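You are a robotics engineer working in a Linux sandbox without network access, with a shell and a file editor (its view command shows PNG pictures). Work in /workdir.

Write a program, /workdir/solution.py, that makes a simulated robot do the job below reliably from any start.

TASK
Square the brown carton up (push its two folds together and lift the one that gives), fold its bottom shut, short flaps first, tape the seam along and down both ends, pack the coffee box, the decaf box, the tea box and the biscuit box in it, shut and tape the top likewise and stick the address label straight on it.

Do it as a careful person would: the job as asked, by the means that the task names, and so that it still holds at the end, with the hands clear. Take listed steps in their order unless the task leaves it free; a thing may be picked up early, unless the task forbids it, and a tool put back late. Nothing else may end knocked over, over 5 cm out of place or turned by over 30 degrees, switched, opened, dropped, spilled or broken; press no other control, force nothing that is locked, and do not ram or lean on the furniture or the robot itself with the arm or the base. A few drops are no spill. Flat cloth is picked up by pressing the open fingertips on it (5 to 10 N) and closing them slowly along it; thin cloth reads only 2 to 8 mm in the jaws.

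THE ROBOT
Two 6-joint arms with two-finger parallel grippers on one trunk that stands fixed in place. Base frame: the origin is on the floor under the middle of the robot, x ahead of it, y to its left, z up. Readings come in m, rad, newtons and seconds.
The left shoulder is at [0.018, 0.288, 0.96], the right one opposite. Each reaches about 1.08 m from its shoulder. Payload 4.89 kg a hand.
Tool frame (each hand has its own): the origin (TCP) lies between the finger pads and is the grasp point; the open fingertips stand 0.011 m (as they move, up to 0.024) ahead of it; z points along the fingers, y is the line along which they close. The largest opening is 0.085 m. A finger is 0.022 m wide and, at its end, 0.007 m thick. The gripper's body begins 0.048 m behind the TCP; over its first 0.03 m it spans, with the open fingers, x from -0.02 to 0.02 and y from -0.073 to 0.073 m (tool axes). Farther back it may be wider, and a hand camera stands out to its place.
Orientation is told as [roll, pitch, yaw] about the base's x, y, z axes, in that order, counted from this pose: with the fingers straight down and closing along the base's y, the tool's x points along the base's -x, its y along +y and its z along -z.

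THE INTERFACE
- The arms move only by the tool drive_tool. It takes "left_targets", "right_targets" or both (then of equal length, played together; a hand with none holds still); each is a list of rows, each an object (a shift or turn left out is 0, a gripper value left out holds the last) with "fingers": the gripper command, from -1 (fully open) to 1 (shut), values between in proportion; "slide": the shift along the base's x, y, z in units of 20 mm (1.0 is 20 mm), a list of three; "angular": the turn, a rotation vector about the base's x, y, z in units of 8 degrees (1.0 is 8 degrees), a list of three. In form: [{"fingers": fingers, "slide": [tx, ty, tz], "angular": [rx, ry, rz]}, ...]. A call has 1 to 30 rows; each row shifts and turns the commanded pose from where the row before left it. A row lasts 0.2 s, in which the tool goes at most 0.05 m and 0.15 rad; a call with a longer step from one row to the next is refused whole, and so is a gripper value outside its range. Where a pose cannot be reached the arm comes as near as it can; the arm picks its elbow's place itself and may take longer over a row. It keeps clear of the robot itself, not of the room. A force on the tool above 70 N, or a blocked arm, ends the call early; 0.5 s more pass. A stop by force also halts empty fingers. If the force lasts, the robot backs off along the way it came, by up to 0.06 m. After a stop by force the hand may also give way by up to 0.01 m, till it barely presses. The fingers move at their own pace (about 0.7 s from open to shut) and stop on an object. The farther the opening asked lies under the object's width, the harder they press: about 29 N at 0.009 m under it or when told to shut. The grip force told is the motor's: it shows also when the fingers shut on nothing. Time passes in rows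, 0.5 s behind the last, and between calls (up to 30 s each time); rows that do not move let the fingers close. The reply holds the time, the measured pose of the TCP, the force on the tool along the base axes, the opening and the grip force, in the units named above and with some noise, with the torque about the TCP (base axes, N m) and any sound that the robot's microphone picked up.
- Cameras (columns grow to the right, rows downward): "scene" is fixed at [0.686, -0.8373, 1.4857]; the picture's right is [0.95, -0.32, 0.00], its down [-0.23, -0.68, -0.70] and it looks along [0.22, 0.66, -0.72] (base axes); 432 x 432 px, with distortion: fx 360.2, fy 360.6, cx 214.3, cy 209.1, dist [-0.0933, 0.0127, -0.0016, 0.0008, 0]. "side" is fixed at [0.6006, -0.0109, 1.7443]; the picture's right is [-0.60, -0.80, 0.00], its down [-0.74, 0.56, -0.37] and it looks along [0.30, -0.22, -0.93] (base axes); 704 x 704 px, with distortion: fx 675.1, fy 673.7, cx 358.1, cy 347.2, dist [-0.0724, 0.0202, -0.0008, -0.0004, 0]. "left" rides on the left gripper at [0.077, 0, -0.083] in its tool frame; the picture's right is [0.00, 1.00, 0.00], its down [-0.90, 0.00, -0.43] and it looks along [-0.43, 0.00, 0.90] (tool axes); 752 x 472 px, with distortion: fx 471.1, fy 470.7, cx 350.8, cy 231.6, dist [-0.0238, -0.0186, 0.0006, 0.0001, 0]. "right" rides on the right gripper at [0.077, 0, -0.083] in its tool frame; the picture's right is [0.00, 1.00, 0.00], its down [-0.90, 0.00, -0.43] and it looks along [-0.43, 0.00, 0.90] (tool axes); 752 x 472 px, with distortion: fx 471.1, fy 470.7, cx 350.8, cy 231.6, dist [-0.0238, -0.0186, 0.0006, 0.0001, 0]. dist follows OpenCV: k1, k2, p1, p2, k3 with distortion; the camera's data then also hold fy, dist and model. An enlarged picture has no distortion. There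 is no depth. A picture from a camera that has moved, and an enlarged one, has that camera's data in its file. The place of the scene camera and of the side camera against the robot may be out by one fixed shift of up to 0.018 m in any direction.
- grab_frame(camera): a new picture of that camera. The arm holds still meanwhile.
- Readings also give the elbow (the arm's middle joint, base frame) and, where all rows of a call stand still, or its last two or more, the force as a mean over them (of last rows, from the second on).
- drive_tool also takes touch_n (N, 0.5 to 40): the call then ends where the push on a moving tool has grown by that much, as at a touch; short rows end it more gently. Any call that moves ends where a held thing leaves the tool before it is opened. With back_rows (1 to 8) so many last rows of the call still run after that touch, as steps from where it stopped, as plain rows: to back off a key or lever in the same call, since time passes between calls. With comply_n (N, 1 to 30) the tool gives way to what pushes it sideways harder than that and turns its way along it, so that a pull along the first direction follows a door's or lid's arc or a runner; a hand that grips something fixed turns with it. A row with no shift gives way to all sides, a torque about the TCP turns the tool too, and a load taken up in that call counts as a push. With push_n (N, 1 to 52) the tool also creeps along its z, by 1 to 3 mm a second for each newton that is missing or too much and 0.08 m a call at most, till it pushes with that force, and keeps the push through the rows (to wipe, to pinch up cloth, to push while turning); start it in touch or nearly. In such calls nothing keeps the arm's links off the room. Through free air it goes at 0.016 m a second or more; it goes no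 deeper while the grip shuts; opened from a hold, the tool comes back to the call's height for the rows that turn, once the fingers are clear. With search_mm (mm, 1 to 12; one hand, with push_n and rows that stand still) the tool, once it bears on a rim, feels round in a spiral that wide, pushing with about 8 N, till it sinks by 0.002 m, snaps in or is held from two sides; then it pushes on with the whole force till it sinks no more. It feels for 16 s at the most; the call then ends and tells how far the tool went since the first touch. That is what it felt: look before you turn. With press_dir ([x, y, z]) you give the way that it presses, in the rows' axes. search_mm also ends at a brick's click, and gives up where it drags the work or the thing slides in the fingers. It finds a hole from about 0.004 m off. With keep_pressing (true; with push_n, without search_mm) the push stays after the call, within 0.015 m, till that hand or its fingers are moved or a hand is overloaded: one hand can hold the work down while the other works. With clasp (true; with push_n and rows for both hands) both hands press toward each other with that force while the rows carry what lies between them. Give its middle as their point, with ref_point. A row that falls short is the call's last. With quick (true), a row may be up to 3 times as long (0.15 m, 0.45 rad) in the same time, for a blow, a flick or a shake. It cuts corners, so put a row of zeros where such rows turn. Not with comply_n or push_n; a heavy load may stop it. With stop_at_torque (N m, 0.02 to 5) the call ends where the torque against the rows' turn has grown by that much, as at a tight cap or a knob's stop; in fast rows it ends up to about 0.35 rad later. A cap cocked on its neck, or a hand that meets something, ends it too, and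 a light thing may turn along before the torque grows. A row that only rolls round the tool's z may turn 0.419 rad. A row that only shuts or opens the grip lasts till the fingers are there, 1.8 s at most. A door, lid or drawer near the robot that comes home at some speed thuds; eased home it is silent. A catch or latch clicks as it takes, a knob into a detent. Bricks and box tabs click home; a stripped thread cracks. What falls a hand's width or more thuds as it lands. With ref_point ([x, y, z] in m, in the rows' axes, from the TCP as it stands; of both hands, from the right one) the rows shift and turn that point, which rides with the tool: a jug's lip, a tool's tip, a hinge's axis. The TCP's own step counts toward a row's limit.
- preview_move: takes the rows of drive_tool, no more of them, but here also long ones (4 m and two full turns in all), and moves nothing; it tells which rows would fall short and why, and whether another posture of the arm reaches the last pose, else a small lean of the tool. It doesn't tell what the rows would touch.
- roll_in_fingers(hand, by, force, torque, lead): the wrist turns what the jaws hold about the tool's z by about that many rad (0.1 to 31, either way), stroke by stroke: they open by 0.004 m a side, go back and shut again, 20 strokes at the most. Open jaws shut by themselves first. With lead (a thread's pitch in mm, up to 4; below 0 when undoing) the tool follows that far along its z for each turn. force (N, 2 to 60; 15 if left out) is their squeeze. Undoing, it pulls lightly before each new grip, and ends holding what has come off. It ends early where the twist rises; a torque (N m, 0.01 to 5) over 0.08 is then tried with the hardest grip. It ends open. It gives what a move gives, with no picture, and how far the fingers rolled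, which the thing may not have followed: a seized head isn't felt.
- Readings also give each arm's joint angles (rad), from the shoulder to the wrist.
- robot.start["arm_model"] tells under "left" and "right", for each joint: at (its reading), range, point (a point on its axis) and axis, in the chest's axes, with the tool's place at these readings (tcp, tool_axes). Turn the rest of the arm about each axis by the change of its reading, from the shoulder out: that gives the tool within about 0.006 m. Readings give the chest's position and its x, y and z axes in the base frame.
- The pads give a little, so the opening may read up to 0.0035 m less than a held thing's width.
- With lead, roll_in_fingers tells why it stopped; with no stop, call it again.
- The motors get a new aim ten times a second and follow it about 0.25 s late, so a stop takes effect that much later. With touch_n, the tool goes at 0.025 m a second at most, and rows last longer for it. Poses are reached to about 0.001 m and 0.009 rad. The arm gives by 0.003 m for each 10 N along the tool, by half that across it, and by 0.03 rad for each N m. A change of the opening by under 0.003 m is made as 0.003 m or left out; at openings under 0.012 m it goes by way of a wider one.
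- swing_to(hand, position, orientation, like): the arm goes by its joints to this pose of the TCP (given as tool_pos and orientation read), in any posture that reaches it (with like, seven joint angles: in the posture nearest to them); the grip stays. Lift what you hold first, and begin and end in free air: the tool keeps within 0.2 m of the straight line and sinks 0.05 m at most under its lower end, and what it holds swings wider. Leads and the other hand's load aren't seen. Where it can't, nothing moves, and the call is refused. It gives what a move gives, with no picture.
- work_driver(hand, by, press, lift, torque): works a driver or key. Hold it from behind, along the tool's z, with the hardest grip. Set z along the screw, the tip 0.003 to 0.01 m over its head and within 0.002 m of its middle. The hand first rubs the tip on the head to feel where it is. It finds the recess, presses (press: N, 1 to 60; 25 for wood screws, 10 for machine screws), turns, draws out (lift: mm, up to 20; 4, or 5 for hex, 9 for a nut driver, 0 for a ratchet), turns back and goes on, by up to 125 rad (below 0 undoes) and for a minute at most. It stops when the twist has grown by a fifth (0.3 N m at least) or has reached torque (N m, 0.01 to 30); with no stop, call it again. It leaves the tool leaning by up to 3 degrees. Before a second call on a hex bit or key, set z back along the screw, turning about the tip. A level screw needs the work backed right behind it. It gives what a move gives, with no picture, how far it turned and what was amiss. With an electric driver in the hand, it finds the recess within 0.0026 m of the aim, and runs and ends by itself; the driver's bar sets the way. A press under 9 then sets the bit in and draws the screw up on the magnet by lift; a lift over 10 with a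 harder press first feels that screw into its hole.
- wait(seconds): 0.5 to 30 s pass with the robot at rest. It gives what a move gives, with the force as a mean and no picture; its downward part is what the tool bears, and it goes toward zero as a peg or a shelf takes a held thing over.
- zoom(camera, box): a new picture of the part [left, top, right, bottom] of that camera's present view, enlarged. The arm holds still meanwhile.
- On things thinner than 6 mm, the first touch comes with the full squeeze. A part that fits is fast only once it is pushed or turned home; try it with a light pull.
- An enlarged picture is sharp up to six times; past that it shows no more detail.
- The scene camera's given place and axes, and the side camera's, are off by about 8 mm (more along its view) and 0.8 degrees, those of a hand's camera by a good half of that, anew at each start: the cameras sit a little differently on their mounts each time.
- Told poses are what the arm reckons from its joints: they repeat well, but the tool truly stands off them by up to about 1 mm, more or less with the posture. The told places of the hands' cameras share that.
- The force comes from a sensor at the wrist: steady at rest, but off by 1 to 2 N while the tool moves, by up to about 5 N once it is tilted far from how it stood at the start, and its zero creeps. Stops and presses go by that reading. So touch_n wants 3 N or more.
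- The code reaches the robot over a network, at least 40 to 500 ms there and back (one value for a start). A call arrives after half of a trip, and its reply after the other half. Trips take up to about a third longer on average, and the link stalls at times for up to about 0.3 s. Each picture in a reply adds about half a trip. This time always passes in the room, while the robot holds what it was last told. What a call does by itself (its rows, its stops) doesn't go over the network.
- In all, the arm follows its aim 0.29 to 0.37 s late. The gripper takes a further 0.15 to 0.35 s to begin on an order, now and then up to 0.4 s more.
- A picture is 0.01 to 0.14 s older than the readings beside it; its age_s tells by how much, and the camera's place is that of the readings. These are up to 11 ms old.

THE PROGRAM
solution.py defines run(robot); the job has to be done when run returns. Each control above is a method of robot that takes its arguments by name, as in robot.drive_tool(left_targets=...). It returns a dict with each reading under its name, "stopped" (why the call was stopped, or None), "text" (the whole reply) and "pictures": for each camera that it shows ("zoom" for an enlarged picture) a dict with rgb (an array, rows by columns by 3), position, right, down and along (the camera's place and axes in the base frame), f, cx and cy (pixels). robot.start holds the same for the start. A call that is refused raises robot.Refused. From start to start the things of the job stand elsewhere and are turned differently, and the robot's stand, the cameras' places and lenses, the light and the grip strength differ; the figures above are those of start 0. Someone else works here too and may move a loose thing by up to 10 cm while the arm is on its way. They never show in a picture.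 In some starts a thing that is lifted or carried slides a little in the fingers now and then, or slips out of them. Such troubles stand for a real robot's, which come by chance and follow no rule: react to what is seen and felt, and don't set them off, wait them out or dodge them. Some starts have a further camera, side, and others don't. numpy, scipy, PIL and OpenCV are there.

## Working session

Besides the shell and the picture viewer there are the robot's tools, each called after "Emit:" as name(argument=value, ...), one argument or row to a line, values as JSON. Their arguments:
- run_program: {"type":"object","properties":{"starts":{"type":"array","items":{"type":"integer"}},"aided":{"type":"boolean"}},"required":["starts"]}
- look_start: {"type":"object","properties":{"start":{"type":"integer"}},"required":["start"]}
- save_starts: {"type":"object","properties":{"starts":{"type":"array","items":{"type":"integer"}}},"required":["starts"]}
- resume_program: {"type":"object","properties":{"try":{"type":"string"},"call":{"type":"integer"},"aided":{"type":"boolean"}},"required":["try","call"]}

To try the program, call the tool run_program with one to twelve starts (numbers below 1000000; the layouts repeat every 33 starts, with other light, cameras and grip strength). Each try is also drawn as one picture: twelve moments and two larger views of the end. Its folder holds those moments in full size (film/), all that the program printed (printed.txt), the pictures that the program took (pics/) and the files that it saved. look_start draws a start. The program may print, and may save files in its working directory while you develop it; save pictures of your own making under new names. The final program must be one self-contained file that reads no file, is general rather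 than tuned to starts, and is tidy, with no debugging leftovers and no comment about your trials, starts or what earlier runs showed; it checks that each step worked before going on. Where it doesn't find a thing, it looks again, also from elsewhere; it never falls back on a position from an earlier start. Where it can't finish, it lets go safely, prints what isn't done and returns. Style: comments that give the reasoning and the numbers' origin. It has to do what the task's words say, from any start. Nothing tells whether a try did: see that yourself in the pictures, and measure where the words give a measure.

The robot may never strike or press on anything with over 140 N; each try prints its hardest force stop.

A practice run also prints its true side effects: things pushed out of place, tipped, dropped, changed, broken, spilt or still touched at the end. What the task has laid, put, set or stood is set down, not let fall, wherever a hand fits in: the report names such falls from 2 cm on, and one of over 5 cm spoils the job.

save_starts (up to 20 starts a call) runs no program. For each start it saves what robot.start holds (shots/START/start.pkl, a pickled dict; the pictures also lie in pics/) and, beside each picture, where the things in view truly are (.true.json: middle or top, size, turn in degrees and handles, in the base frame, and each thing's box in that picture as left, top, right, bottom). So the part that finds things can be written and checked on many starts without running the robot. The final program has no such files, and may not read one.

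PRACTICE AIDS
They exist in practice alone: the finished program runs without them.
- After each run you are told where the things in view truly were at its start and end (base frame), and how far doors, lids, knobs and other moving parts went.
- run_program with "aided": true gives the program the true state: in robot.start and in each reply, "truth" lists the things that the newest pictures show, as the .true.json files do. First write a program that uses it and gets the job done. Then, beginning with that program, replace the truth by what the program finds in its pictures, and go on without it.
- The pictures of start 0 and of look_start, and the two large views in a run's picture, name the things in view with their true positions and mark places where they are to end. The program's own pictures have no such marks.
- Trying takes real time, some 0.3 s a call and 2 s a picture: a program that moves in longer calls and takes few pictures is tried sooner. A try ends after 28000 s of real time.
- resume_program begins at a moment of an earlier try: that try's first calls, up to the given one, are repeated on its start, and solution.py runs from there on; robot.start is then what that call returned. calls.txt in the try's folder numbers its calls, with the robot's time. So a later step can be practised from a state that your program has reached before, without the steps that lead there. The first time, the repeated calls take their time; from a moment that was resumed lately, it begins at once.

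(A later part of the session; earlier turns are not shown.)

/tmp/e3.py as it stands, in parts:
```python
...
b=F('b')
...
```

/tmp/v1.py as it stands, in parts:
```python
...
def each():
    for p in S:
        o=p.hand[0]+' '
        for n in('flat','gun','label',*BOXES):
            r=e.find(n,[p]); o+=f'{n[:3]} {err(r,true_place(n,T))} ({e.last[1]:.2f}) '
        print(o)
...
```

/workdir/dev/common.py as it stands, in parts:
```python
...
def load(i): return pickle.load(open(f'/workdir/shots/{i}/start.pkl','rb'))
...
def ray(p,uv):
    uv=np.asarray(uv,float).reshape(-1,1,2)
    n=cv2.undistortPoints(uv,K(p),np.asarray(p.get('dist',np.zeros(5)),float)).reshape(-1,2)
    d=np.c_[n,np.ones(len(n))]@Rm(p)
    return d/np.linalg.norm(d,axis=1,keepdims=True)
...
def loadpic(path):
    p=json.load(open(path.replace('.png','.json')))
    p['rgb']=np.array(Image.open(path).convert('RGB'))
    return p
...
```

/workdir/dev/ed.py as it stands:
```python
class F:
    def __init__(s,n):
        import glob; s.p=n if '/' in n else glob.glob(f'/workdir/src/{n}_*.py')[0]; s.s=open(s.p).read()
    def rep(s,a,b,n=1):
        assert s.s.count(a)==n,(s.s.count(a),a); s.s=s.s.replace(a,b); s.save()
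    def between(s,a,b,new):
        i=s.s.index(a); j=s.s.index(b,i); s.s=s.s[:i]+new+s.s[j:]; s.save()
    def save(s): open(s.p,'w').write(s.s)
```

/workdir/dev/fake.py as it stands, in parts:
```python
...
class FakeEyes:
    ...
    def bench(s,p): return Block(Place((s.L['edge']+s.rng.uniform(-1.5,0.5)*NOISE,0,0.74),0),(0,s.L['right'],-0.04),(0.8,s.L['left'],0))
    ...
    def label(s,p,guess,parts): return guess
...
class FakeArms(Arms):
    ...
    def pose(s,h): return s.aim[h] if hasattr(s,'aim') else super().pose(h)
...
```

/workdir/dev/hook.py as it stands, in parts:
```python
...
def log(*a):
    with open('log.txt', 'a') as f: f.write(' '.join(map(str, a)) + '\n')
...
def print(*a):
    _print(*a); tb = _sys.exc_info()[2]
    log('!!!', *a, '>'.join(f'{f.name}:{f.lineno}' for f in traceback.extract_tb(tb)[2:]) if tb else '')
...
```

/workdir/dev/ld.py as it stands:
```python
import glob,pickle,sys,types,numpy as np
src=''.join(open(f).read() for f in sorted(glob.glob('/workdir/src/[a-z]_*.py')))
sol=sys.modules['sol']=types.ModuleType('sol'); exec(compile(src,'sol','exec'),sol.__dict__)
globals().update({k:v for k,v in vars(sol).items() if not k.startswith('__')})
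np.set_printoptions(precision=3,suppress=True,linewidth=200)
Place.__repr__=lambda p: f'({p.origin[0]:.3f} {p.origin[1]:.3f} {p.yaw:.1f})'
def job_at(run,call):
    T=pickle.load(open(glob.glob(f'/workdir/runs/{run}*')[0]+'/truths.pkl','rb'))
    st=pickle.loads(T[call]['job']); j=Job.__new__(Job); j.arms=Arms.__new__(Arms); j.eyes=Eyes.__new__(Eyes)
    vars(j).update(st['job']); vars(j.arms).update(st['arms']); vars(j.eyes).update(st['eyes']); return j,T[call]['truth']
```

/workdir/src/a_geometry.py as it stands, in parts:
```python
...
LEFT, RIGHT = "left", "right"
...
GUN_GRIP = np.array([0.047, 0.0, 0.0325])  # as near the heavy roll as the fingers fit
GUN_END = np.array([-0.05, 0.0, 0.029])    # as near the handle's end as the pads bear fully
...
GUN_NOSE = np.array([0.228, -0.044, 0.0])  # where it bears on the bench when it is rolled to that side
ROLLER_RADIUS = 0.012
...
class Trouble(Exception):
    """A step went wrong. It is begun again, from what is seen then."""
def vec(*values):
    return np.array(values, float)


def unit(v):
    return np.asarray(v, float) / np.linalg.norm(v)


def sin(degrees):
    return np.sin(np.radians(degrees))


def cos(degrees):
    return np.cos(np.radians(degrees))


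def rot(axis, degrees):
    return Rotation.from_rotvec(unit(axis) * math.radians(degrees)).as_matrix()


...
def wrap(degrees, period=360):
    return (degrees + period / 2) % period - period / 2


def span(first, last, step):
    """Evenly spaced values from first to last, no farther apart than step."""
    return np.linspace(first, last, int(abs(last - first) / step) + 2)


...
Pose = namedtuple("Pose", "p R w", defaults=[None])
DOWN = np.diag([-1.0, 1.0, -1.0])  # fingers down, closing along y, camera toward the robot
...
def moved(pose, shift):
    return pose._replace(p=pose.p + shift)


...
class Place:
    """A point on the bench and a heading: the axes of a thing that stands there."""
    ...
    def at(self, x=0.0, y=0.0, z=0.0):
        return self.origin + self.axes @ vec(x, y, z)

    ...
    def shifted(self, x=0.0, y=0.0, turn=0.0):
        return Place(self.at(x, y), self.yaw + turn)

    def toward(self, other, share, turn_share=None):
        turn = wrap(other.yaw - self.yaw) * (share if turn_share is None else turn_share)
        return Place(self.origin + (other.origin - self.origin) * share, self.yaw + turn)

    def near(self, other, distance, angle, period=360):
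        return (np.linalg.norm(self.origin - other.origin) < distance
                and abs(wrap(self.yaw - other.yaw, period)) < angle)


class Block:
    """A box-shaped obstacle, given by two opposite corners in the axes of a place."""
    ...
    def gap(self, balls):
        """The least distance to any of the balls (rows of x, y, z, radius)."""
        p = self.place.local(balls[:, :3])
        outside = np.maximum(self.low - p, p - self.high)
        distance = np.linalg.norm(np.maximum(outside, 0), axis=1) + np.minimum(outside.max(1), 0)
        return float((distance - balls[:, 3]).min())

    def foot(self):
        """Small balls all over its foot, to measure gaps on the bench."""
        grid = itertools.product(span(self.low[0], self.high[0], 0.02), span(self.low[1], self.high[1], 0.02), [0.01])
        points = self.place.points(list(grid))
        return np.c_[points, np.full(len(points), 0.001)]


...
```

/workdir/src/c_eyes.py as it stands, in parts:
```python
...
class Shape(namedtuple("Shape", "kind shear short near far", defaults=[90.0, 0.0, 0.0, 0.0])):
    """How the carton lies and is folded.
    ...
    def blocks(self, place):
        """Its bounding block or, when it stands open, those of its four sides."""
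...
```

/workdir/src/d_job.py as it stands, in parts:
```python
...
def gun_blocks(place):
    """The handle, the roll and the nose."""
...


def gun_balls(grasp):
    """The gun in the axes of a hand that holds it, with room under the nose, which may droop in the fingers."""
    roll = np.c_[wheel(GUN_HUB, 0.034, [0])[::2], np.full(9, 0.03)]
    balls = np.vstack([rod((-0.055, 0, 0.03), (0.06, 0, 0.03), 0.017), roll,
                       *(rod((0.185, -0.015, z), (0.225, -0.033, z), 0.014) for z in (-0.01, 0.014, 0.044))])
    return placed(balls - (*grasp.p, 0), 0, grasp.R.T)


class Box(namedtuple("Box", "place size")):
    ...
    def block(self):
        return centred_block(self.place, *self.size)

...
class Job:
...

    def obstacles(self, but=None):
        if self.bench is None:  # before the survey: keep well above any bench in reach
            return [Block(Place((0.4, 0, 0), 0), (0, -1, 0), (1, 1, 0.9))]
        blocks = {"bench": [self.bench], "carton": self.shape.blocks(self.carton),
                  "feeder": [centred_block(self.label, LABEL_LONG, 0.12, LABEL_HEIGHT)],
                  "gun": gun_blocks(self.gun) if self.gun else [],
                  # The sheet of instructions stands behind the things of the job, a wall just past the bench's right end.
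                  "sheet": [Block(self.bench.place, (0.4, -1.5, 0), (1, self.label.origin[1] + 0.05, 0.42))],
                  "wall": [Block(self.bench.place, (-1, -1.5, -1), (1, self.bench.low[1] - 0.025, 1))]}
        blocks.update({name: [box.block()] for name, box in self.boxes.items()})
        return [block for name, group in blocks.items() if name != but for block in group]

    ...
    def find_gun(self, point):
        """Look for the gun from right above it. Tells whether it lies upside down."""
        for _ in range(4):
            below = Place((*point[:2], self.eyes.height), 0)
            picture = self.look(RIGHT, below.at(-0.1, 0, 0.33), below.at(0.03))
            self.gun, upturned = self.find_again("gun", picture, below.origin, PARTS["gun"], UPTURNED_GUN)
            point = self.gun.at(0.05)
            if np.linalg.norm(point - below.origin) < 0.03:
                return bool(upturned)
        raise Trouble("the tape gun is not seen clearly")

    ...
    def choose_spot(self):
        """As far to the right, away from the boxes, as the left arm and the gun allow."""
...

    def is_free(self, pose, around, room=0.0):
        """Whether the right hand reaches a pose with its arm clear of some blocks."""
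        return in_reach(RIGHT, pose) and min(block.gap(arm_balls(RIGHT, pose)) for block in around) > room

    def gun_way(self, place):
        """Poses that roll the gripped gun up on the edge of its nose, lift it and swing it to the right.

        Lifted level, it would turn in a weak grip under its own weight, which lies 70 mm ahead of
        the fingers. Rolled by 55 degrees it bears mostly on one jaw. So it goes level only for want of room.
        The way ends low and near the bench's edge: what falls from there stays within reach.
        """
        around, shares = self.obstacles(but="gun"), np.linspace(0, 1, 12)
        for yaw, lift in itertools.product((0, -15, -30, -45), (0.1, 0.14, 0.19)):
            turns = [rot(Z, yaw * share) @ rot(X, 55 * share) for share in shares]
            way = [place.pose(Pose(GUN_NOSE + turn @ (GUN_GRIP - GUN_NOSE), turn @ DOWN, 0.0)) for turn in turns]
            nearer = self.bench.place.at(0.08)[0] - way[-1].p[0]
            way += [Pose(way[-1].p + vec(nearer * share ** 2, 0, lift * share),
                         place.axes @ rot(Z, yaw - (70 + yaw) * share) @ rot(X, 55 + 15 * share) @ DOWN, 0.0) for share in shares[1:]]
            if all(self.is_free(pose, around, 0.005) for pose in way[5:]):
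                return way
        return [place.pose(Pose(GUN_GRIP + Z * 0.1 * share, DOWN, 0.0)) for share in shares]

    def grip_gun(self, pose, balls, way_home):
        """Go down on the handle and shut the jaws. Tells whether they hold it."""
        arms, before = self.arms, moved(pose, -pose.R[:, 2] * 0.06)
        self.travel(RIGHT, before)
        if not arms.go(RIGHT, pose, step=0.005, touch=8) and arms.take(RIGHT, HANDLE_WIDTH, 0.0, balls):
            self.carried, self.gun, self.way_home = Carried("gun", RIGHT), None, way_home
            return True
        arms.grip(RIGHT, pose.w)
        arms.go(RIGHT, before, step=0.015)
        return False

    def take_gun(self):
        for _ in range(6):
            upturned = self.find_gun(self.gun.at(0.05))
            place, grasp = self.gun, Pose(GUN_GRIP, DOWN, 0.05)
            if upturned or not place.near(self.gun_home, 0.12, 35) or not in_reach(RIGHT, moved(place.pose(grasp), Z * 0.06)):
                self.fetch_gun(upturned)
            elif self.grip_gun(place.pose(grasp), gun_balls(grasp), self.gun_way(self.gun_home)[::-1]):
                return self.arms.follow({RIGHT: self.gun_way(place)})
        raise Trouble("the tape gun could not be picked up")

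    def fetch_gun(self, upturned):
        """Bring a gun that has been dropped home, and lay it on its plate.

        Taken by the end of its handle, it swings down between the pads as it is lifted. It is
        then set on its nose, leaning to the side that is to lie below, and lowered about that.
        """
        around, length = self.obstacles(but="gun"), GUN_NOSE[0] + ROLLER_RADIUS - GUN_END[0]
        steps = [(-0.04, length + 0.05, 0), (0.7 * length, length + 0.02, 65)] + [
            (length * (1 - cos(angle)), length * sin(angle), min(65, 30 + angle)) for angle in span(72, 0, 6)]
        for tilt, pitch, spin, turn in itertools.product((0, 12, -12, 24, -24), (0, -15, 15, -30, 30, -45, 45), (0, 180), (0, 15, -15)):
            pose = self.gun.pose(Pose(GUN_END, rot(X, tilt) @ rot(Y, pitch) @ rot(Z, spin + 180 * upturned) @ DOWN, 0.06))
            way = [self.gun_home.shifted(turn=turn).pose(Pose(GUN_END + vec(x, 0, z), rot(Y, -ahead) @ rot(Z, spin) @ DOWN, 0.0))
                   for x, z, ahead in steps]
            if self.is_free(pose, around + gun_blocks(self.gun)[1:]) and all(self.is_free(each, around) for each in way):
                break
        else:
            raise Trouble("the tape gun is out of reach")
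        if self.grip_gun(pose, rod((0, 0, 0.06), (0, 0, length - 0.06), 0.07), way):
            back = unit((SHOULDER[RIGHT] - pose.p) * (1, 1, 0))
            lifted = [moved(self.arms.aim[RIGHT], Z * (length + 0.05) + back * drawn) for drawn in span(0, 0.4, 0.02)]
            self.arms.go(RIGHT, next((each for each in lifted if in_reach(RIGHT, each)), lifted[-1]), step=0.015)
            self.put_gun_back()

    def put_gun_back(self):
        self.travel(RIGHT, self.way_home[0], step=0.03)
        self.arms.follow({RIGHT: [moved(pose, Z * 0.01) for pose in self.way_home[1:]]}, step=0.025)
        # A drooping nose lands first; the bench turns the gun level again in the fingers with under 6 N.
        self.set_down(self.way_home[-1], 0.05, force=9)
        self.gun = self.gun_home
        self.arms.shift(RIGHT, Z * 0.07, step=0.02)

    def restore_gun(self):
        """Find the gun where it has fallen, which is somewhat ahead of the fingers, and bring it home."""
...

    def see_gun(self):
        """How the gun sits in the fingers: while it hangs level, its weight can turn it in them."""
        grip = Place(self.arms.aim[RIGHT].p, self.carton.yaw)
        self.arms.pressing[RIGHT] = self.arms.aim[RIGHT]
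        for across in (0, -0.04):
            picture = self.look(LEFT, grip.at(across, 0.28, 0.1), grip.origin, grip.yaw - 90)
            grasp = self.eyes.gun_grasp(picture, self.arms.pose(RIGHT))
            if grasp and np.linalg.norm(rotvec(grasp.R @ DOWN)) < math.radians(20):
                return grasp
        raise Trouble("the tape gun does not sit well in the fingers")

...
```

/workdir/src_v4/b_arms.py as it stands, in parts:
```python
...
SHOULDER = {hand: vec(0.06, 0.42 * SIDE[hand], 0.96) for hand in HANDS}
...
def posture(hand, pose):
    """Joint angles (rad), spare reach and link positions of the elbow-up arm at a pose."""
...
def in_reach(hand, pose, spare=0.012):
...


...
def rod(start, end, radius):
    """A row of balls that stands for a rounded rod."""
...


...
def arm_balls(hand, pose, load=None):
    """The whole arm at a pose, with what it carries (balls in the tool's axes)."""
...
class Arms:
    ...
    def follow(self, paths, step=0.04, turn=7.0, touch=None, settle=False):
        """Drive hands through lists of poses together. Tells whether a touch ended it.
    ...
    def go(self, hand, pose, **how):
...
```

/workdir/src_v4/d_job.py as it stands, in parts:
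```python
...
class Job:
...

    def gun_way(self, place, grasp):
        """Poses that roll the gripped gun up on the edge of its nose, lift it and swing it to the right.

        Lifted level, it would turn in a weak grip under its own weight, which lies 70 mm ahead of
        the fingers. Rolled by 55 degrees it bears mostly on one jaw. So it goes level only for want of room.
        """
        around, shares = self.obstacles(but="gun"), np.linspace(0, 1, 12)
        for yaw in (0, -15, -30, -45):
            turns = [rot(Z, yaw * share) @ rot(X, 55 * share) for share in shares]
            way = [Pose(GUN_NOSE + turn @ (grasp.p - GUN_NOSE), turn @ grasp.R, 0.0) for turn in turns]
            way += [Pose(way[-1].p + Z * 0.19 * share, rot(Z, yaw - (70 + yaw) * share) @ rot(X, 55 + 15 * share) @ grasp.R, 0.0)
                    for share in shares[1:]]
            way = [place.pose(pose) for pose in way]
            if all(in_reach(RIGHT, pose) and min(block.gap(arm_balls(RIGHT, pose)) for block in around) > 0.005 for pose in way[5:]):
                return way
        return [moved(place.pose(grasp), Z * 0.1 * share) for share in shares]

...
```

```bash
cd /workdir && python3 - <<'E'
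exec(open('/workdir/dev/ed.py').read())
d=F('d')
d.between('''    def is_free(self, pose, around, room=0.0):''','''        """Poses that roll''','''    def gun_way(self, place, grasp):
''')
d.rep('''def gun_balls(grasp):''','''def is_free(hand, pose, blocks, room=0.0, load=None):
    """Whether a hand reaches a pose with its arm and its load clear of some blocks."""
    return in_reach(hand, pose) and min(block.gap(arm_balls(hand, pose, load)) for block in blocks) > room


def gun_balls(grasp):''')
d.between('''        around, shares = self.obstacles(but="gun"), np.linspace(0, 1, 12)''','''    def grip_gun(''','''        around, shares = self.obstacles(but="gun"), np.linspace(0, 1, 12)
        handle = rod((-0.055 - grasp.p @ X) * grasp.R[0], (0, 0, 0), 0.017)
        for yaw, lift in itertools.product((0, -15, -30, -45), (0.1, 0.15)):
            turns = [rot(Z, yaw * share) @ rot(X, 55 * share) for share in shares]
            way = [place.pose(Pose(GUN_NOSE + turn @ (grasp.p - GUN_NOSE), turn @ grasp.R, 0.0)) for turn in turns]
            nearer = self.bench.place.at(0.08)[0] - way[-1].p[0]
            way += [Pose(way[-1].p + vec(nearer * share ** 2, 0, lift * share),
                         place.axes @ rot(Z, yaw - (70 + yaw) * share) @ rot(X, 55 + 15 * share) @ grasp.R, 0.0) for share in shares[1:]]
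            if all(is_free(RIGHT, pose, around, 0.005, handle) for pose in way[5:]):
                return way
        return [moved(place.pose(grasp._replace(w=0.0)), Z * 0.1 * share) for share in shares]

''')
d.between('''    def take_gun(self):''','''    def fetch_gun(''','''    def take_gun(self):
        """Grip the handle from above, with the hand leant back no more than its reach demands."""
        for _ in range(6):
            upturned, place = self.find_gun(self.gun.at(0.05)), self.gun
            grasp = next((grasp for grasp in (Pose(GUN_GRIP, rot(Y, -pitch) @ DOWN, 0.05) for pitch in (0, 5, 10, 15))
                          if all(in_reach(RIGHT, moved(each.pose(grasp), Z * 0.06)) for each in (place, self.gun_home))), None)
            if upturned or grasp is None or not place.near(self.gun_home, 0.12, 35):
                self.fetch_gun(upturned)
            elif self.grip_gun(place.pose(grasp), gun_balls(grasp), self.gun_way(self.gun_home, grasp)[::-1]):
                return self.arms.follow({RIGHT: self.gun_way(place, grasp)})
        raise Trouble("the tape gun could not be picked up")

''')
d.rep('''if self.is_free(pose, around + gun_blocks(self.gun)[1:]) and all(self.is_free(each, around) for each in way):''','''if is_free(RIGHT, pose, around + gun_blocks(self.gun)[1:]) and all(is_free(RIGHT, each, around) for each in way):''')
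E
NOISE=0.003 python3 dev/fake.py 29 6 32 26 8 20 2>&1 | cut -c1-200
cat > dev/s_fetch.py <<'E'
exec(open('/workdir/dev/ld.py').read())
import time
L=pickle.load(open('/workdir/dev/lay2.pkl','rb'))
j,T=job_at('048_start65',381 if 0 else max(k for k in pickle.load(open('/workdir/runs/048_start65/truths.pkl','rb')) if k<381))
class Stop(Exception): pass
def gg(pose,balls,way):
    j.got=(pose,way); raise Stop
j.grip_gun=gg; j.boxes={}; j.shape=Shape('upright',90,88,48,48)
for i,l in L.items():
    j.bench=Block(Place((l['edge'],0,0.74),0),(0,l['right'],-0.04),(0.8,l['left'],0)); j.gun_home=Place((*l['gun'][:2],0.74),l['gun'][2]); j.label=Place((*l['label'][:2],0.74),l['label'][2])
    j.gun=j.gun_home; j.shape=Shape('flat'); j.carton=j.spot=j.choose_spot(); j.shape=Shape('inverted',90,88,48,48)
    o=''; t=time.time()
    for up in (False,True):
        for dx,dy,yaw in ((0.15,0,0),(0.25,0.1,-50),(0.33,0.1,-50),(0.39,0.1,-50),(0.3,0.1,-90),(0.25,0,90),(0.35,0,180)):
            j.gun=Place((l['edge']+dx,l['gun'][1]+dy,0.74),yaw)
            try: j.fetch_gun(up)
            except Stop: o+='%3.0f'%np.degrees(np.arccos(-j.got[0].R[2,2]))
            except Trouble: o+='  -'
        o+=' |'
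    print(i,l['edge'],o,'%.1fs'%(time.time()-t),flush=True)
E
python3 dev/s_fetch.py
```

```text
29 e=0.68 y0=-0.07 mc,mt,mb,md,g-49/10,s lv=0.47 n=341 28s hand-fixed@grip_gun:1573=0 loads@lay_tape:1710=-5 | ok
6 e=0.63 y0=-0.13 mc,g-45/10,md,dd,md lv=0.60 n=314 18s hand-fixed@grip_gun:1573=-2 | ok
32 e=0.63 y0=-0.13 md,mb,g-45/10,mc lv=0.60 n=318 21s hand-fixed@grip_gun:1573=-2 | ok
26 e=0.48 y0=-0.20 mc,md,g-30/10,mb lv=0.68 n=328 22s loads@fold_long_fl:1505=2 hand-fixed@grip_gun:1573=-2 | ok
8 e=0.58 y0=-0.18 mt,g-30/10 lv=0.65 n=299 16s loads@fold_long_fl:1505=2 hand-fixed@grip_gun:1573=-2 | ok
20 e=0.59 y0=-0.12 mc,g-30/10 lv=0.47 n=294 19s hand-fixed@grip_gun:1573=-2 | ok
0 0.632   0  0  0 45  0  0  - |  0  0  0 45  0  0  - | 1.4s
1 0.484   0  0  0 19  0  0  - |  0  0  0 19  0  0  - | 2.0s
2 0.584   0  0  0 45  0  0  - |  0  0  0 45  0  0  - | 1.6s
3 0.484   0  0  0 19  0  0  - |  0  0  0 19  0  0  - | 2.1s
4 0.6000000000000001   0  0  0 45  0  0  - |  0  0  0 45  0  0  - | 1.7s
5 0.532   0  0  0 19  0  0  - |  0  0  0 19  0  0  - | 1.9s
6 0.632   0  0  0 45  0  0  - |  0  0  0 45  0  0  - | 1.4s
7 0.58   0  0  0 45  0  0  - |  0  0  0 45  0  0  - | 1.6s
8 0.58   0  0  0 45  0  0  - |  0  0  0 45  0  0  - | 1.6s
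9 0.5850000000000001   0  0  0 19  0  0  - |  0  0  0 19  0  0  - | 1.7s
10 0.536   0  0  0 19  0  0  - |  0  0  0 19  0  0  - | 1.9s
11 0.58   0  0  0 45  0  0  - |  0  0  0 45  0  0  - | 1.7s
12 0.584   0  0  0 19  0  0  - |  0  0  0 19  0  0  - | 1.6s
13 0.628   0  0  0 45  0  0  - |  0  0  0 45  0  0  - | 1.3s
14 0.5800000000000001   0  0  0 45  0  0  - |  0  0  0 45  0  0  - | 1.7s
15 0.58   0  0  0 45  0  0  - |  0  0  0 45  0  0  - | 1.7s
16 0.53   0  0  0 19  0  0  - |  0  0  0 19  0  0  - | 2.0s
17 0.628   -  -  -  -  -  -  - |  -  -  -  -  -  -  - | 11.7s
18 0.532   0  0  0 19  0  0  - |  0  0  0 19  0  0  - | 1.9s
19 0.632   0  0  0 45  0  0  - |  0  0  0 45  0  0  - | 1.3s
20 0.5850000000000001   0  0  0 19  0  0  - |  0  0  0 19  0  0  - | 1.6s
21 0.6400000000000001   0  0  0 45  0  0  - |  0  0  0 45  0  0  - | 1.3s
22 0.58   0  0  0 19  0  0  - |  0  0  0 19  0  0  - | 1.5s
23 0.5800000000000001   0  0  0 45  0  0  - |  0  0  0 45  0  0  - | 1.5s
24 0.505   0  0  0 19  0  0  - |  0  0  0 19  0  0  - | 1.9s
25 0.5800000000000001   0  0  0 45  0  0  - |  0  0  0 45  0  0  - | 1.6s
26 0.484   0  0  0 45  0  0  - |  0  0  0 45  0  0  - | 1.7s
27 0.532   0  0  0 19  0  0  - |  0  0  0 19  0  0  - | 1.9s
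28 0.584   0  0  0 19  0  0  - |  0  0  0 19  0  0  - | 1.8s
29 0.68   0  0 15 45 12 15  - |  0  0 15 45 12 15  - | 1.1s
30 0.525   0  0  0 19  0  0  - |  0  0  0 19  0  0  - | 1.9s
31 0.545   0  0  0 19  0  0  - |  0  0  0 19  0  0  - | 2.0s
32 0.632   0  0  0 45  0  0  - |  0  0  0 45  0  0  - | 1.3s
```

```bash
cd /workdir && cat > /tmp/a.py <<'E'
import sys; sys.path.insert(0,'dev')
from common import *
a=loadpic('runs/049_start59/pics/000_scene.png'); b=loadpic('runs/049_start59/pics/000_side.png')
def tri(u,v):
    d1,d2=ray(a,u)[0],ray(b,v)[0]; o1,o2=np.array(a['position']),np.array(b['position'])
    t=np.linalg.lstsq(np.c_[d1,-d2],o2-o1,rcond=None)[0]; return (o1+d1*t[0]).round(3),(o2+d2*t[1]).round(3)
print(tri((329,104),(481,98)),tri((274,188),(432,232)),tri((370,286),(609,322)))
E
python3 /tmp/a.py
```

```text
(array([ 1.139, -0.176,  1.008]), array([ 1.134, -0.173,  1.005])) (array([ 0.969, -0.2  ,  0.765]), array([ 0.965, -0.198,  0.763])) (array([ 0.997, -0.602,  0.761]), array([ 0.993, -0.599,  0.759]))
```

```bash
cd /workdir && python3 - <<'E'
exec(open('/workdir/dev/ed.py').read())
d=F('d')
d.rep('''                  # The sheet of instructions stands behind the things of the job, a wall just past the bench's right end.
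                  "sheet": [Block(self.bench.place, (0.4, -1.5, 0), (1, self.label.origin[1] + 0.05, 0.42))],''',
'''                  # The sheet of instructions leans back behind the things of the job; a wall is just past the bench's right end.
                  "sheet": [Block(self.bench.place, (x, -1.5, 0), (1, self.label.origin[1] + 0.05, z)) for x, z in ((0.4, 0.12), (0.46, 0.42))],''')
E
sed -n 448,470p runs/048_start65/log.txt | cut -c1-150
cat > dev/e_fetch.py <<'E'
def experiment(job, spy):
    b=job.bench; job.bench=Block(b.place,(0,b.high[1]-1.3,-0.04),b.high)
    job.arms.lost_at=vec(0.912,-0.547,0.985)
    job.restore_gun()
    log('--- flip'); job.fetch_gun(True)
    up=job.find_gun(job.gun.at(0.05)); log('upturned',up)
    job.fetch_gun(up)
    up=job.find_gun(job.gun.at(0.05)); log('upturned',up)
    job.take_gun(); job.put_gun_back()
    up=job.find_gun(job.gun.at(0.05)); log('upturned',up)
E
```

```text
[384] t1030 recover>let_go:1802 R[895 -564 1143]e[-0 -0 -0]F[2 2 -1]w0.0
[385] t1034 let_go>rest:937 L[480 420 1150]e[-0 0 -0]F[0 -1 1]w84.9
[386] t1037 let_go>rest:937 R[480 -420 1150]e[-0 -0 -0]F[0 -0 -0]w0.0
[387] t1041 look>travel:932 R[850 -539 1107]e[-1 -0 -0]F[-0 0 -0]w84.9
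[388] PIC right recover>look:956
   find gun (1.023 -0.417 306.0) err -0,-0,-1.0 0.95 
[389] t1044 look>travel:932 R[948 -461 996]e[-1 0 -1]F[-0 0 -0]w84.9
[390] PIC right take_gun>look:956
   find gun (1.025 -0.416 306.5) err 2,1,-0.5 0.95 
!!! Could not recover: the tape gun is out of reach. take_gun:1555
[391] t1048 recover>let_go:1802 R[942 -460 1171]e[-1 -1 -0]F[0 1 -0]w84.9
[392] t1049 let_go>rest:937 L[480 420 1150]e[0 0 -0]F[0 -0 0]w84.9
[393] t1053 let_go>rest:937 R[479 -420 1150]e[-1 -0 -0]F[-1 -0 -1]w84.9
[394] t1057 look>travel:932 R[925 -459 1002]e[-0 -0 -0]F[-0 0 -0]w84.9
[395] PIC right take_gun>look:956
   find gun (1.024 -0.416 307.0) err 1,0,0.0 0.94 
!!! Could not recover: the tape gun is out of reach. take_gun:1555
[396] t1061 recover>let_go:1802 R[919 -458 1176]e[-1 -0 -0]F[-1 1 -0]w84.9
[397] t1062 let_go>rest:937 L[480 420 1150]e[0 0 -0]F[0 0 1]w84.9
[398] t1066 let_go>rest:937 R[480 -421 1150]e[-0 -1 -0]F[0 -0 0]w84.9
[399] t1070 look>travel:932 R[925 -460 1002]e[-0 -0 -0]F[-1 1 0]w84.9
[400] PIC right take_gun>look:956
   find gun (1.024 -0.416 306.5) err 1,0,-0.5 0.94 
```

```bash
cd /workdir && python3 dev/build.py dev --pic 048_start65 388 --exp dev/e_fetch.py
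```

```text
resume /workdir/runs/048_start65 call 388
```

Emit:
resume_program(
  try="runs/048_start65",
  call=388,
  aided=true,
)

```text
start 65: the program ran to its end; ended at 1046 s after 4 calls; force stops 0; side effects: none; picture: runs/050_start65/film.png
truly, at the start (base frame, m): brown carton middle [0.724, -0.235, 0.742], turned -79.0 degrees; coffee box middle [0.917, 0.077, 0.761], turned -87.0 degrees; brown carton inside top [0.68, -0.243, 0.818], turned -79.0 degrees; decaf box middle [0.731, 0.104, 0.761], turned 114.0 degrees; tea box middle [0.904, -0.082, 0.76], turned 56.0 degrees; biscuit box middle [0.732, -0.044, 0.759], turned 60.0 degrees; address label middle [1.036, -0.046, 0.815], turned -111.0 degrees; brown carton left bottom flap middle [0.633, -0.217, 0.748], turned to 0.0 degrees (shut 90.0, open 0.0); brown carton front bottom flap middle [0.636, -0.252, 0.742], turned to 0.0 degrees (shut 90.0, open 0.0); brown carton back bottom flap middle [0.666, -0.399, 0.751], turned to 0.0 degrees (shut 90.0, open 0.0); brown carton left wall middle [0.717, -0.2, 0.748], turned to 2.0 degrees (shut 90.0, open 0.0); brown carton back wall middle [0.753, -0.382, 0.751], turned to 178.0 degrees (shut 90.0, open 0.0); brown carton left top flap middle [0.8, -0.183, 0.748], turned to 0.0 degrees (shut 90.0, open 0.0); brown carton front top flap middle [0.811, -0.217, 0.742], turned to 0.0 degrees (shut 90.0, open 0.0); brown carton back top flap middle [0.84, -0.364, 0.751], turned to 0.0 degrees (shut 90.0, open 0.0)
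truly, at the end (base frame, m): brown carton middle [0.803, -0.1, 0.792], turned -70.0 degrees; coffee box middle [0.714, -0.085, 0.768], turned 109.0 degrees; brown carton inside top [0.731, -0.126, 0.748], turned -70.0 degrees; decaf box middle [0.748, -0.172, 0.768], turned 110.0 degrees; tea box middle [0.717, -0.087, 0.809], turned 110.0 degrees; biscuit box middle [0.747, -0.172, 0.808], turned -71.0 degrees; address label middle [1.036, -0.046, 0.815], turned -111.0 degrees; red tape gun middle [1.088, -0.475, 0.769], turned -53.0 degrees; leaflet middle [1.264, -0.384, 0.873], turned -86.0 degrees; brown carton front top flap middle [0.78, -0.109, 0.872], turned to 41.5 degrees (shut 90.0, open 0.0); brown carton back top flap middle [0.684, -0.146, 0.871], turned to 43.1 degrees (shut 90.0, open 0.0)
truly, parts that move: brown carton left bottom flap turns from 90 (shut) to 0 (open) degrees: 0 at the start, 0 to 124.8 on the way, 89.7 at the end; brown carton front bottom flap turns from 90 (shut) to 0 (open) degrees: 0 at the start, 0 to 90.3 on the way, 90 at the end; brown carton back bottom flap turns from 90 (shut) to 0 (open) degrees: 0 at the start, -0.5 to 90.3 on the way, 90 at the end; brown carton left wall turns from 90 (shut) to 0 (open) degrees: 2 at the start, 2 to 109.2 on the way, 89 at the end; brown carton back wall turns from 90 (shut) to 0 (open) degrees: 178 at the start, 70.8 to 178 on the way, 91 at the end; brown carton left top flap turns from 90 (shut) to 0 (open) degrees: 0 at the start, 0 to 89.5 on the way, 87 at the end; brown carton front top flap turns from 90 (shut) to 0 (open) degrees: 0 at the start, -0.8 to 84.6 on the way, 41.5 at the end; brown carton back top flap turns from 90 (shut) to 0 (open) degrees: 0 at the start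, 0 to 88.2 on the way, 43.1 at the end
```

```bash
cd /workdir && cat runs/050_start65/log.txt | cut -c1-200
```

```text
[389] t1043 look>travel:942 R[910 -537 999]e[-0 0 0]F[-2 1 1]w84.9
[390] PIC right find_gun>look:966
   find gun (1.025 -0.418 306.4) err 2,-1,-0.6 0.95 [126 22 43]
   find gun (1.031 -0.425 306.9) err 8,-8,-0.1 0.79 [104 22 43]
[391] t1046 look>travel:942 R[953 -455 999]e[-0 0 -0]F[-1 -0 0]w84.9
[392] PIC right find_gun>look:966
   find gun (1.025 -0.416 307.0) err 2,1,0.0 0.95 [126 22 43]
   find gun (1.031 -0.423 306.8) err 8,-6,-0.2 0.78 [104 22 43]
Traceback (most recent call last):
  File "solution.py", line 2016, in run
    if 'experiment' in globals(): experiment(job, spy)
                                  ~~~~~~~~~~^^^^^^^^^^
  File "solution.py", line 2026, in experiment
    job.restore_gun()
    ~~~~~~~~~~~~~~~^^
  File "solution.py", line 1631, in restore_gun
    self.fetch_gun(upturned)
    ~~~~~~~~~~~~~~^^^^^^^^^^
  File "solution.py", line 1608, in fetch_gun
    raise Trouble("the tape gun is out of reach")
sol.Trouble: the tape gun is out of reach
```

```bash
cd /workdir && cat > /tmp/a.py <<'E'
exec(open('/workdir/dev/ld.py').read())
j,T=job_at('050_start65',392)
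j.gun=Place((1.025,-0.416,0.74),307)
around=j.obstacles(but='gun')+gun_blocks(j.gun)[1:]
print([ (b.place,b.low) for b in around])
for tilt in (0,12,-12,24,-24):
  for pitch in (0,-15,-30,-45):
    for spin in (0,180):
        pose=j.gun.pose(Pose(GUN_END,rot(X,tilt)@rot(Y,pitch)@rot(Z,spin)@DOWN,0.06)); a=posture(RIGHT,pose)
        if a.slack>0: print(tilt,pitch,spin,'%.3f'%a.slack,in_reach(RIGHT,pose),(np.array([b.gap(arm_balls(RIGHT,pose)) for b in around])*1000).round())
E
python3 /tmp/a.py
```

```text
[((0.632 0.000 0.0), array([ 0.   , -0.984, -0.04 ])), ((0.733 -0.131 19.8), array([-0.079, -0.114,  0.   ])), ((1.036 -0.045 -21.9), array([-0.08, -0.06,  0.  ])), ((0.632 0.000 0.0), array([ 0.4, -1.5,  0. ])), ((0.632 0.000 0.0), array([ 0.46, -1.5 ,  0.  ])), ((0.632 0.000 0.0), array([-1. , -1.5, -1. ])), ((1.025 -0.416 307.0), array([ 0.062, -0.032,  0.   ])), ((1.025 -0.416 307.0), array([ 0.178, -0.047,  0.   ]))]
0 -15 0 0.023 True [ 10.  83. 185. -16.  44. 494. 100. 207.]
0 -15 180 0.023 True [ 10.  83. 190. -16.  40. 494.  83. 173.]
0 -30 0 0.049 True [ 11.  18. 174.  -8.  52. 532.  98. 214.]
0 -30 180 0.049 True [ 11.  18. 178.  -8.  52. 532.  98. 206.]
0 -45 0 0.061 True [ 13. -35. 168.  -3.  57. 552.  96. 212.]
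0 -45 180 0.061 True [ 13. -35. 168.  -3.  57. 552.  96. 212.]
12 0 0 0.031 True [  3. 116. 211. -15.  45. 424.  78. 180.]
12 0 180 0.031 True [  3. 140. 211. -15.  40. 424.  52. 138.]
12 -15 0 0.062 True [  4.  80. 199.  -6.  54. 469. 100. 207.]
12 -15 180 0.062 True [  4.  80. 202.  -6.  54. 469.  81. 172.]
12 -30 0 0.081 True [  5.  19. 183.  -2.  58. 512.  98. 214.]
12 -30 180 0.081 True [  5.  19. 193.  -2.  58. 512.  98. 205.]
12 -45 0 0.084 True [  6. -24. 172.  -3.  57. 542.  96. 212.]
12 -45 180 0.084 True [  6. -24. 180.  -3.  57. 542.  96. 212.]
-12 -30 0 0.014 True [  5.  22. 165. -15.  45. 544.  98. 214.]
-12 -30 180 0.014 True [  5.  22. 166. -15.  39. 544.  98. 205.]
-12 -45 0 0.035 True [  6. -45. 141.  -7.  53. 562.  96. 212.]
-12 -45 180 0.035 True [  6. -45. 141.  -7.  53. 562.  96. 212.]
24 0 0 0.067 True [ -3. 117. 221.  -3.  57. 399.  74. 178.]
24 0 180 0.067 True [ -3. 138. 221.  -4.  56. 399.  46. 135.]
24 -15 0 0.094 True [ -2.  81. 211.  -1.  59. 444.  99. 205.]
24 -15 180 0.094 True [ -2.  81. 214.  -1.  59. 444.  76. 168.]
24 -30 0 0.107 True [ -1.  30. 191.  -2.  58. 490.  98. 214.]
24 -30 180 0.107 True [ -1.  30. 205.  -2.  58. 490.  98. 202.]
24 -45 0 0.103 True [  0. -13. 175.  -3.  57. 531.  96. 212.]
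24 -45 180 0.103 True [  0. -13. 194.  -3.  57. 531.  96. 212.]
-24 -45 0 0.009 False [  0. -42. 110. -10.  50. 571.  96. 212.]
-24 -45 180 0.009 False [  0. -42. 110. -10.  39. 571.  96. 212.]
```

```bash
cd /workdir && python3 - <<'E'
exec(open('/workdir/dev/ed.py').read())
d=F('d')
d.rep('def obstacles(self, but=None):','def obstacles(self, *but):')
d.rep('if name != but for block','if name not in but for block')
d.s=d.s.replace('self.obstacles(but=','self.obstacles('); d.save()
d.rep('''    def obstacles(self, *but):
''','''    def obstacles(self, *but):
        """Blocks for everything to keep clear of, but for some things given by name. The bench comes first."""
''')
d.rep('''        around, length = self.obstacles("gun"), GUN_NOSE[0] + ROLLER_RADIUS - GUN_END[0]
''','''        around = self.obstacles("gun", "sheet")  # where the gun lies flat, the sheet does not stand
        length = GUN_NOSE[0] + ROLLER_RADIUS - GUN_END[0]
''')
E
grep -n "obstacles(" src/d_job.py | cut -c1-150; python3 dev/build.py dev --pic 048_start65 388 --exp dev/e_fetch.py
```

```text
81:    def obstacles(self, *but):
97:        path = arms.route(hand, pose, self.obstacles())
100:            path = arms.route(hand, pose, self.obstacles())
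106:        path = self.arms.route(hand, Pose(vec(0.48, 0.42 * SIDE[hand], 1.15), DOWN), self.obstacles())
255:        around, scored = self.obstacles(name), []
315:        around = self.obstacles(but)[1:] + [centred_block(self.carton, 0.15, 0.22, 0.1), *keep_clear,
334:        around = self.obstacles(name)
370:        outline, around = box.block().foot(), self.obstacles(name)[1:]
718:        around, shares = self.obstacles("gun"), np.linspace(0, 1, 12)
759:        around = self.obstacles("gun", "sheet")  # where the gun lies flat, the sheet does not stand
912:                    block.gap(arm_balls(hand, each)) > 0.01 for each in (pose, before) for block in self.obstacles("feeder")):
resume /workdir/runs/048_start65 call 388
```

Emit:
resume_program(
  try="runs/048_start65",
  call=388,
  aided=true,
)

```text
start 65: the program ran to its end; ended at 1105 s after 21 calls; force stops 0; side effects: parcel gun on the floor; picture: runs/051_start65/film.png
truly, at the start (base frame, m): brown carton middle [0.724, -0.235, 0.742], turned -79.0 degrees; coffee box middle [0.917, 0.077, 0.761], turned -87.0 degrees; brown carton inside top [0.68, -0.243, 0.818], turned -79.0 degrees; decaf box middle [0.731, 0.104, 0.761], turned 114.0 degrees; tea box middle [0.904, -0.082, 0.76], turned 56.0 degrees; biscuit box middle [0.732, -0.044, 0.759], turned 60.0 degrees; address label middle [1.036, -0.046, 0.815], turned -111.0 degrees; brown carton left bottom flap middle [0.633, -0.217, 0.748], turned to 0.0 degrees (shut 90.0, open 0.0); brown carton front bottom flap middle [0.636, -0.252, 0.742], turned to 0.0 degrees (shut 90.0, open 0.0); brown carton back bottom flap middle [0.666, -0.399, 0.751], turned to 0.0 degrees (shut 90.0, open 0.0); brown carton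 left wall middle [0.717, -0.2, 0.748], turned to 2.0 degrees (shut 90.0, open 0.0); brown carton back wall middle [0.753, -0.382, 0.751], turned to 178.0 degrees (shut 90.0, open 0.0); brown carton left top flap middle [0.8, -0.183, 0.748], turned to 0.0 degrees (shut 90.0, open 0.0); brown carton front top flap middle [0.811, -0.217, 0.742], turned to 0.0 degrees (shut 90.0, open 0.0); brown carton back top flap middle [0.84, -0.364, 0.751], turned to 0.0 degrees (shut 90.0, open 0.0)
truly, at the end (base frame, m): brown carton middle [0.803, -0.1, 0.792], turned -70.0 degrees; coffee box middle [0.714, -0.085, 0.768], turned 109.0 degrees; brown carton inside top [0.731, -0.126, 0.748], turned -70.0 degrees; decaf box middle [0.748, -0.172, 0.768], turned 110.0 degrees; tea box middle [0.717, -0.087, 0.809], turned 110.0 degrees; biscuit box middle [0.747, -0.172, 0.808], turned -71.0 degrees; address label middle [1.036, -0.046, 0.815], turned -111.0 degrees; red tape gun middle [0.676, -0.612, 0.779], turned 11.0 degrees
truly, parts that move: brown carton left bottom flap turns from 90 (shut) to 0 (open) degrees: 0 at the start, 0 to 0 on the way, 0 at the end; brown carton front bottom flap turns from 90 (shut) to 0 (open) degrees: 0 at the start, 0 to 90 on the way, 90 at the end; brown carton back bottom flap turns from 90 (shut) to 0 (open) degrees: 0 at the start, 0 to 0 on the way, 0 at the end; brown carton left wall turns from 90 (shut) to 0 (open) degrees: 2 at the start, 2 to 2 on the way, 2 at the end; brown carton back wall turns from 90 (shut) to 0 (open) degrees: 178 at the start, 91 to 178 on the way, 91 at the end; brown carton left top flap turns from 90 (shut) to 0 (open) degrees: 0 at the start, 0 to 0 on the way, 0 at the end; brown carton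 front top flap turns from 90 (shut) to 0 (open) degrees: 0 at the start, 0 to 41.5 on the way, 41.5 at the end; brown carton back top flap turns from 90 (shut) to 0 (open) degrees: 0 at the start, 0 to 43.1 on the way, 43.1 at the end
```

```bash
cd /workdir && dev/l 90 | cut -c1-170
```

```text
/workdir/runs/051_start65/
[389] t1043 look>travel:943 R[911 -537 999]e[-0 0 0]F[-1 0 1]w84.9
[390] PIC right find_gun>look:967
   find gun (1.024 -0.417 306.2) err 1,-0,-0.8 0.95 [126 22 43]
   find gun (1.026 -0.419 307.1) err 3,-2,0.1 0.79 [104 22 43]
[391] t1046 look>travel:943 R[952 -455 998]e[0 -0 -0]F[-0 -0 0]w84.9
[392] PIC right find_gun>look:967
   find gun (1.025 -0.416 306.5) err 2,1,-0.5 0.95 [126 22 43]
   find gun (1.031 -0.424 307.8) err 8,-7,0.8 0.78 [104 22 43]
[393] t1051 grip_gun>travel:943 R[986 -363 827]e[-1 0 -0]F[-1 1 0]w60.0
[394] t1054 fetch_gun>grip_gun:1574 R[996 -375 769]e[0 1 0]F[-1 0 0]w60.0
[395] t1056 take>grip:334 R[996 -375 769]e[0 0 0]F[-3 0 1]w22.1
[396] t1061 restore_gu>fetch_gun:1614 R[900 -379 1110]e[-1 1 1]F[-1 0 -4]w22.1T[0 5 2]
[397] t1067 put_gun_ba>travel:943 R[779 -708 1110]e[0 0 1]F[-0 -0 -4]w22.1T[-4 -14 1]
[398] t1074 fetch_gun>put_gun_ba:1619 R[834 -680 890]e[0 0 1]F[0 2 1]w22.1T[-41 -5 -17]
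[399] t1076 fetch_gun>put_gun_ba:1619 R[815 -690 780]e[0 0 1]F[0 0 -1]w22.1T[-14 -25 -3]
[400] t1079 set_down>feel:339 R[815 -690 768]e[0 -0 15]F[1 2 2]w22.1T[-39 7 -3] >> stopped in row 10 (right hand): the force on the tool change
[401] t1081 set_down>grip:334 R[815 -690 768]e[0 -0 0]F[1 1 0]w50.8
[402] t1083 fetch_gun>put_gun_ba:1623 R[815 -690 837]e[-1 0 -1]F[0 1 -0]w50.8
[403] t1086 look>travel:943 R[852 -638 986]e[-0 0 -1]F[-0 1 -0]w85.1
[404] PIC right find_gun>look:967
   find gun (0.865 -0.666 27.1) err 2,-1,0.1 0.95 [126 22 43]
   find gun (0.855 -0.671 207.8) err -8,-6,0.8 0.87 [104 22 43]
--- flip
[405] t1094 grip_gun>travel:943 R[825 -685 842]e[-0 0 -1]F[-0 0 -0]w60.5
[406] t1095 grip_gun>travel:943 R[821 -688 828]e[-0 0 -1]F[-0 -0 0]w60.5
[407] t1098 fetch_gun>grip_gun:1574 R[820 -688 768]e[-0 0 -1]F[-0 0 0]w60.5
[408] t1100 take>grip:334 R[820 -688 768]e[-0 0 -1]F[0 -0 0]w22.1
[409] t1105 experiment>fetch_gun:1614 R[820 -688 1071]e[-0 0 -38]F[-0 0 -1]w0.0T[-2 -2 0] >> stopped in row 21 (right hand): the held thing left the tool
File "solution.py", line 2018, in run
    if 'experiment' in globals(): experiment(job, spy)
                                  ~~~~~~~~~~^^^^^^^^^^
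  File "solution.py", line 2029, in experiment
    log('--- flip'); job.fetch_gun(True)
                     ~~~~~~~~~~~~~^^^^^^
  File "solution.py", line 1614, in fetch_gun
    self.arms.go(RIGHT, next((each for each in lifted if in_reach(RIGHT, each)), lifted[-1]), step=0.015)
    ~~~~~~~~~~~~^^^^^^^^^^^^^^^^^^^^^^^^^^^^^^^^^^^^^^^^^^^^^^^^^^^^^^^^^^^^^^^^^^^^^^^^^^^^^^^^^^^^^^^^^
  File "solution.py", line 328, in go
    return self.follow({hand: [pose]}, **how)
           ~~~~~~~~~~~^^^^^^^^^^^^^^^^^^^^^^^
  File "solution.py", line 311, in follow
    stop = self._send(batch, touch)
  File "solution.py", line 412, in _send
    raise Trouble(f"the {hand} hand has lost what it carried")
sol.Trouble: the right hand has lost what it carried
```

```bash
cd /workdir && python3 - <<'E'
exec(open('/workdir/dev/ed.py').read())
d=F('d')
d.rep('''                         place.axes @ rot(Z, yaw - (70 + yaw) * share) @ rot(X, 55 + 15 * share) @ grasp.R, 0.0) for share in shares[1:]]''',
'''                         rot(Z, place.yaw + yaw - swing * share) @ rot(X, 55 + 15 * share) @ grasp.R, 0.0) for share in shares[1:]]''')
d.rep('''            nearer = self.bench.place.at(0.08)[0] - way[-1].p[0]
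''','''            nearer, swing = self.bench.place.at(0.08)[0] - way[-1].p[0], wrap(place.yaw + yaw + 60)
''')
d.between('''    def take_gun(self):''','''    def put_gun_back(self):''','''    def take_gun(self):
        """Grip the handle from above, with the hand leant back no more than its reach demands."""
        for _ in range(6):
            upturned, place = self.find_gun(self.gun.at(0.05)), self.gun
            grasp = next((grasp for grasp in (Pose(GUN_GRIP, rot(Y, -pitch) @ DOWN, 0.05) for pitch in (0, 5, 10, 15))
                          if all(is_free(RIGHT, moved(each.pose(grasp), Z * up), self.obstacles("gun", "sheet"))
                                 for each in (place, self.gun_home) for up in (0, 0.06))), None)
            if upturned or grasp is None:
                self.lift_gun_home(upturned)
            elif self.grip_gun(place.pose(grasp), gun_balls(grasp), self.gun_way(self.gun_home, grasp)[::-1]):
                return self.arms.follow({RIGHT: self.gun_way(place, grasp)})
        raise Trouble("the tape gun could not be picked up")

    def end_grasps(self):
        """Poses in the gun's axes that take its handle's end where it lies now, the most upright first."""
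        around = self.obstacles("gun", "sheet") + gun_blocks(self.gun)[1:]  # where it lies flat, the sheet does not stand
        grasps = [Pose(GUN_END, rot(X, tilt) @ rot(Y, pitch) @ rot(Z, spin) @ DOWN, 0.06)
                  for tilt in (0, 12, -12, 24, -24) for pitch in (0, -15, 15, -30, 30, -45, 45) for spin in (0, 180)]
        return [grasp for grasp in grasps if is_free(RIGHT, self.gun.pose(grasp), around)]

    def slide_gun_home(self):
        """Draw the gun home along the bench, where it cannot fall again. Tells whether there was a free way."""
        around = self.obstacles("gun", "sheet")
        ways = [[self.gun.toward(self.gun_home, share, share ** late) for share in np.linspace(0, 1, 13)] for late in (1, 3, 0.4)]
        ways = [way for way in ways if all(block.gap(part.foot()) > 0 for place in way[2:-1]
                                           for part in gun_blocks(place) for block in around[1:])]
        for grasp, way in itertools.product(self.end_grasps(), ways):
            poses = [place.pose(grasp._replace(w=0.0)) for place in way]
            if all(is_free(RIGHT, pose, around) for pose in poses):
                if self.grip_gun(self.gun.pose(grasp), rod((0, 0, 0), (0, 0, 0), 0.015), poses):
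                    self.put_gun_back()
                return True
        return False

    def lift_gun_home(self, upturned):
        """Lay a gun that lies upside down, or hemmed in, on its plate at home.

        Taken by the end of its handle, it swings down between the pads as it is lifted. It is
        then set on its nose, leaning to the side that is to lie below, and lowered about that.
        """
        around, length = self.obstacles("gun", "sheet"), GUN_NOSE[0] + ROLLER_RADIUS - GUN_END[0]
        steps = [(0, length + 0.03, 0), (0.7 * length, length + 0.02, 65)] + [
            (length * (1 - cos(angle)), length * sin(angle), min(65, 30 + angle)) for angle in span(72, 0, 6)]
        for grasp, turn in itertools.product(self.end_grasps(), (0, 15, -15)):
            axes = rot(Z, 0 if (grasp.R[1, 1] < 0) == upturned else 180) @ DOWN
            way = [self.gun_home.shifted(turn=turn).pose(Pose(GUN_END + vec(x, 0, z), rot(Y, -ahead) @ axes, 0.0)) for x, z, ahead in steps]
            if all(is_free(RIGHT, pose, around) for pose in way):
                break
        else:
            raise Trouble("the tape gun is out of reach")
        pose = self.gun.pose(grasp)
        if self.grip_gun(pose, rod((0, 0, 0.06), (0, 0, length - 0.06), 0.07), way):
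            back = unit((SHOULDER[RIGHT] - pose.p) * (1, 1, 0))
            lifted = [moved(self.arms.aim[RIGHT], Z * (length + 0.03) + back * drawn) for drawn in span(0, 0.4, 0.02)]
            self.arms.go(RIGHT, next((each for each in lifted if in_reach(RIGHT, each)), lifted[-1]), step=0.015)
            self.put_gun_back()

''')
d.between('''        for _ in range(4):
            upturned = self.find_gun(point)''','''    def see_gun(self):''','''        for _ in range(4):
            self.find_gun(point)
            self.carried = None
            if self.gun.near(self.gun_home, 0.04, 20) or not self.slide_gun_home():
                return
            point = self.gun.at(0.05)

''')
E
cat > dev/e_fetch.py <<'E'
def experiment(job, spy):
    b=job.bench; job.bench=Block(b.place,(0,b.high[1]-1.3,-0.04),b.high)
    job.arms.lost_at=vec(0.912,-0.547,0.985)
    job.restore_gun()
    job.take_gun(); job.put_gun_back()
    up=job.find_gun(job.gun.at(0.05)); log('upturned',up)
E
python3 dev/build.py dev --pic 048_start65 388 --exp dev/e_fetch.py
```

```text
resume /workdir/runs/048_start65 call 388
```

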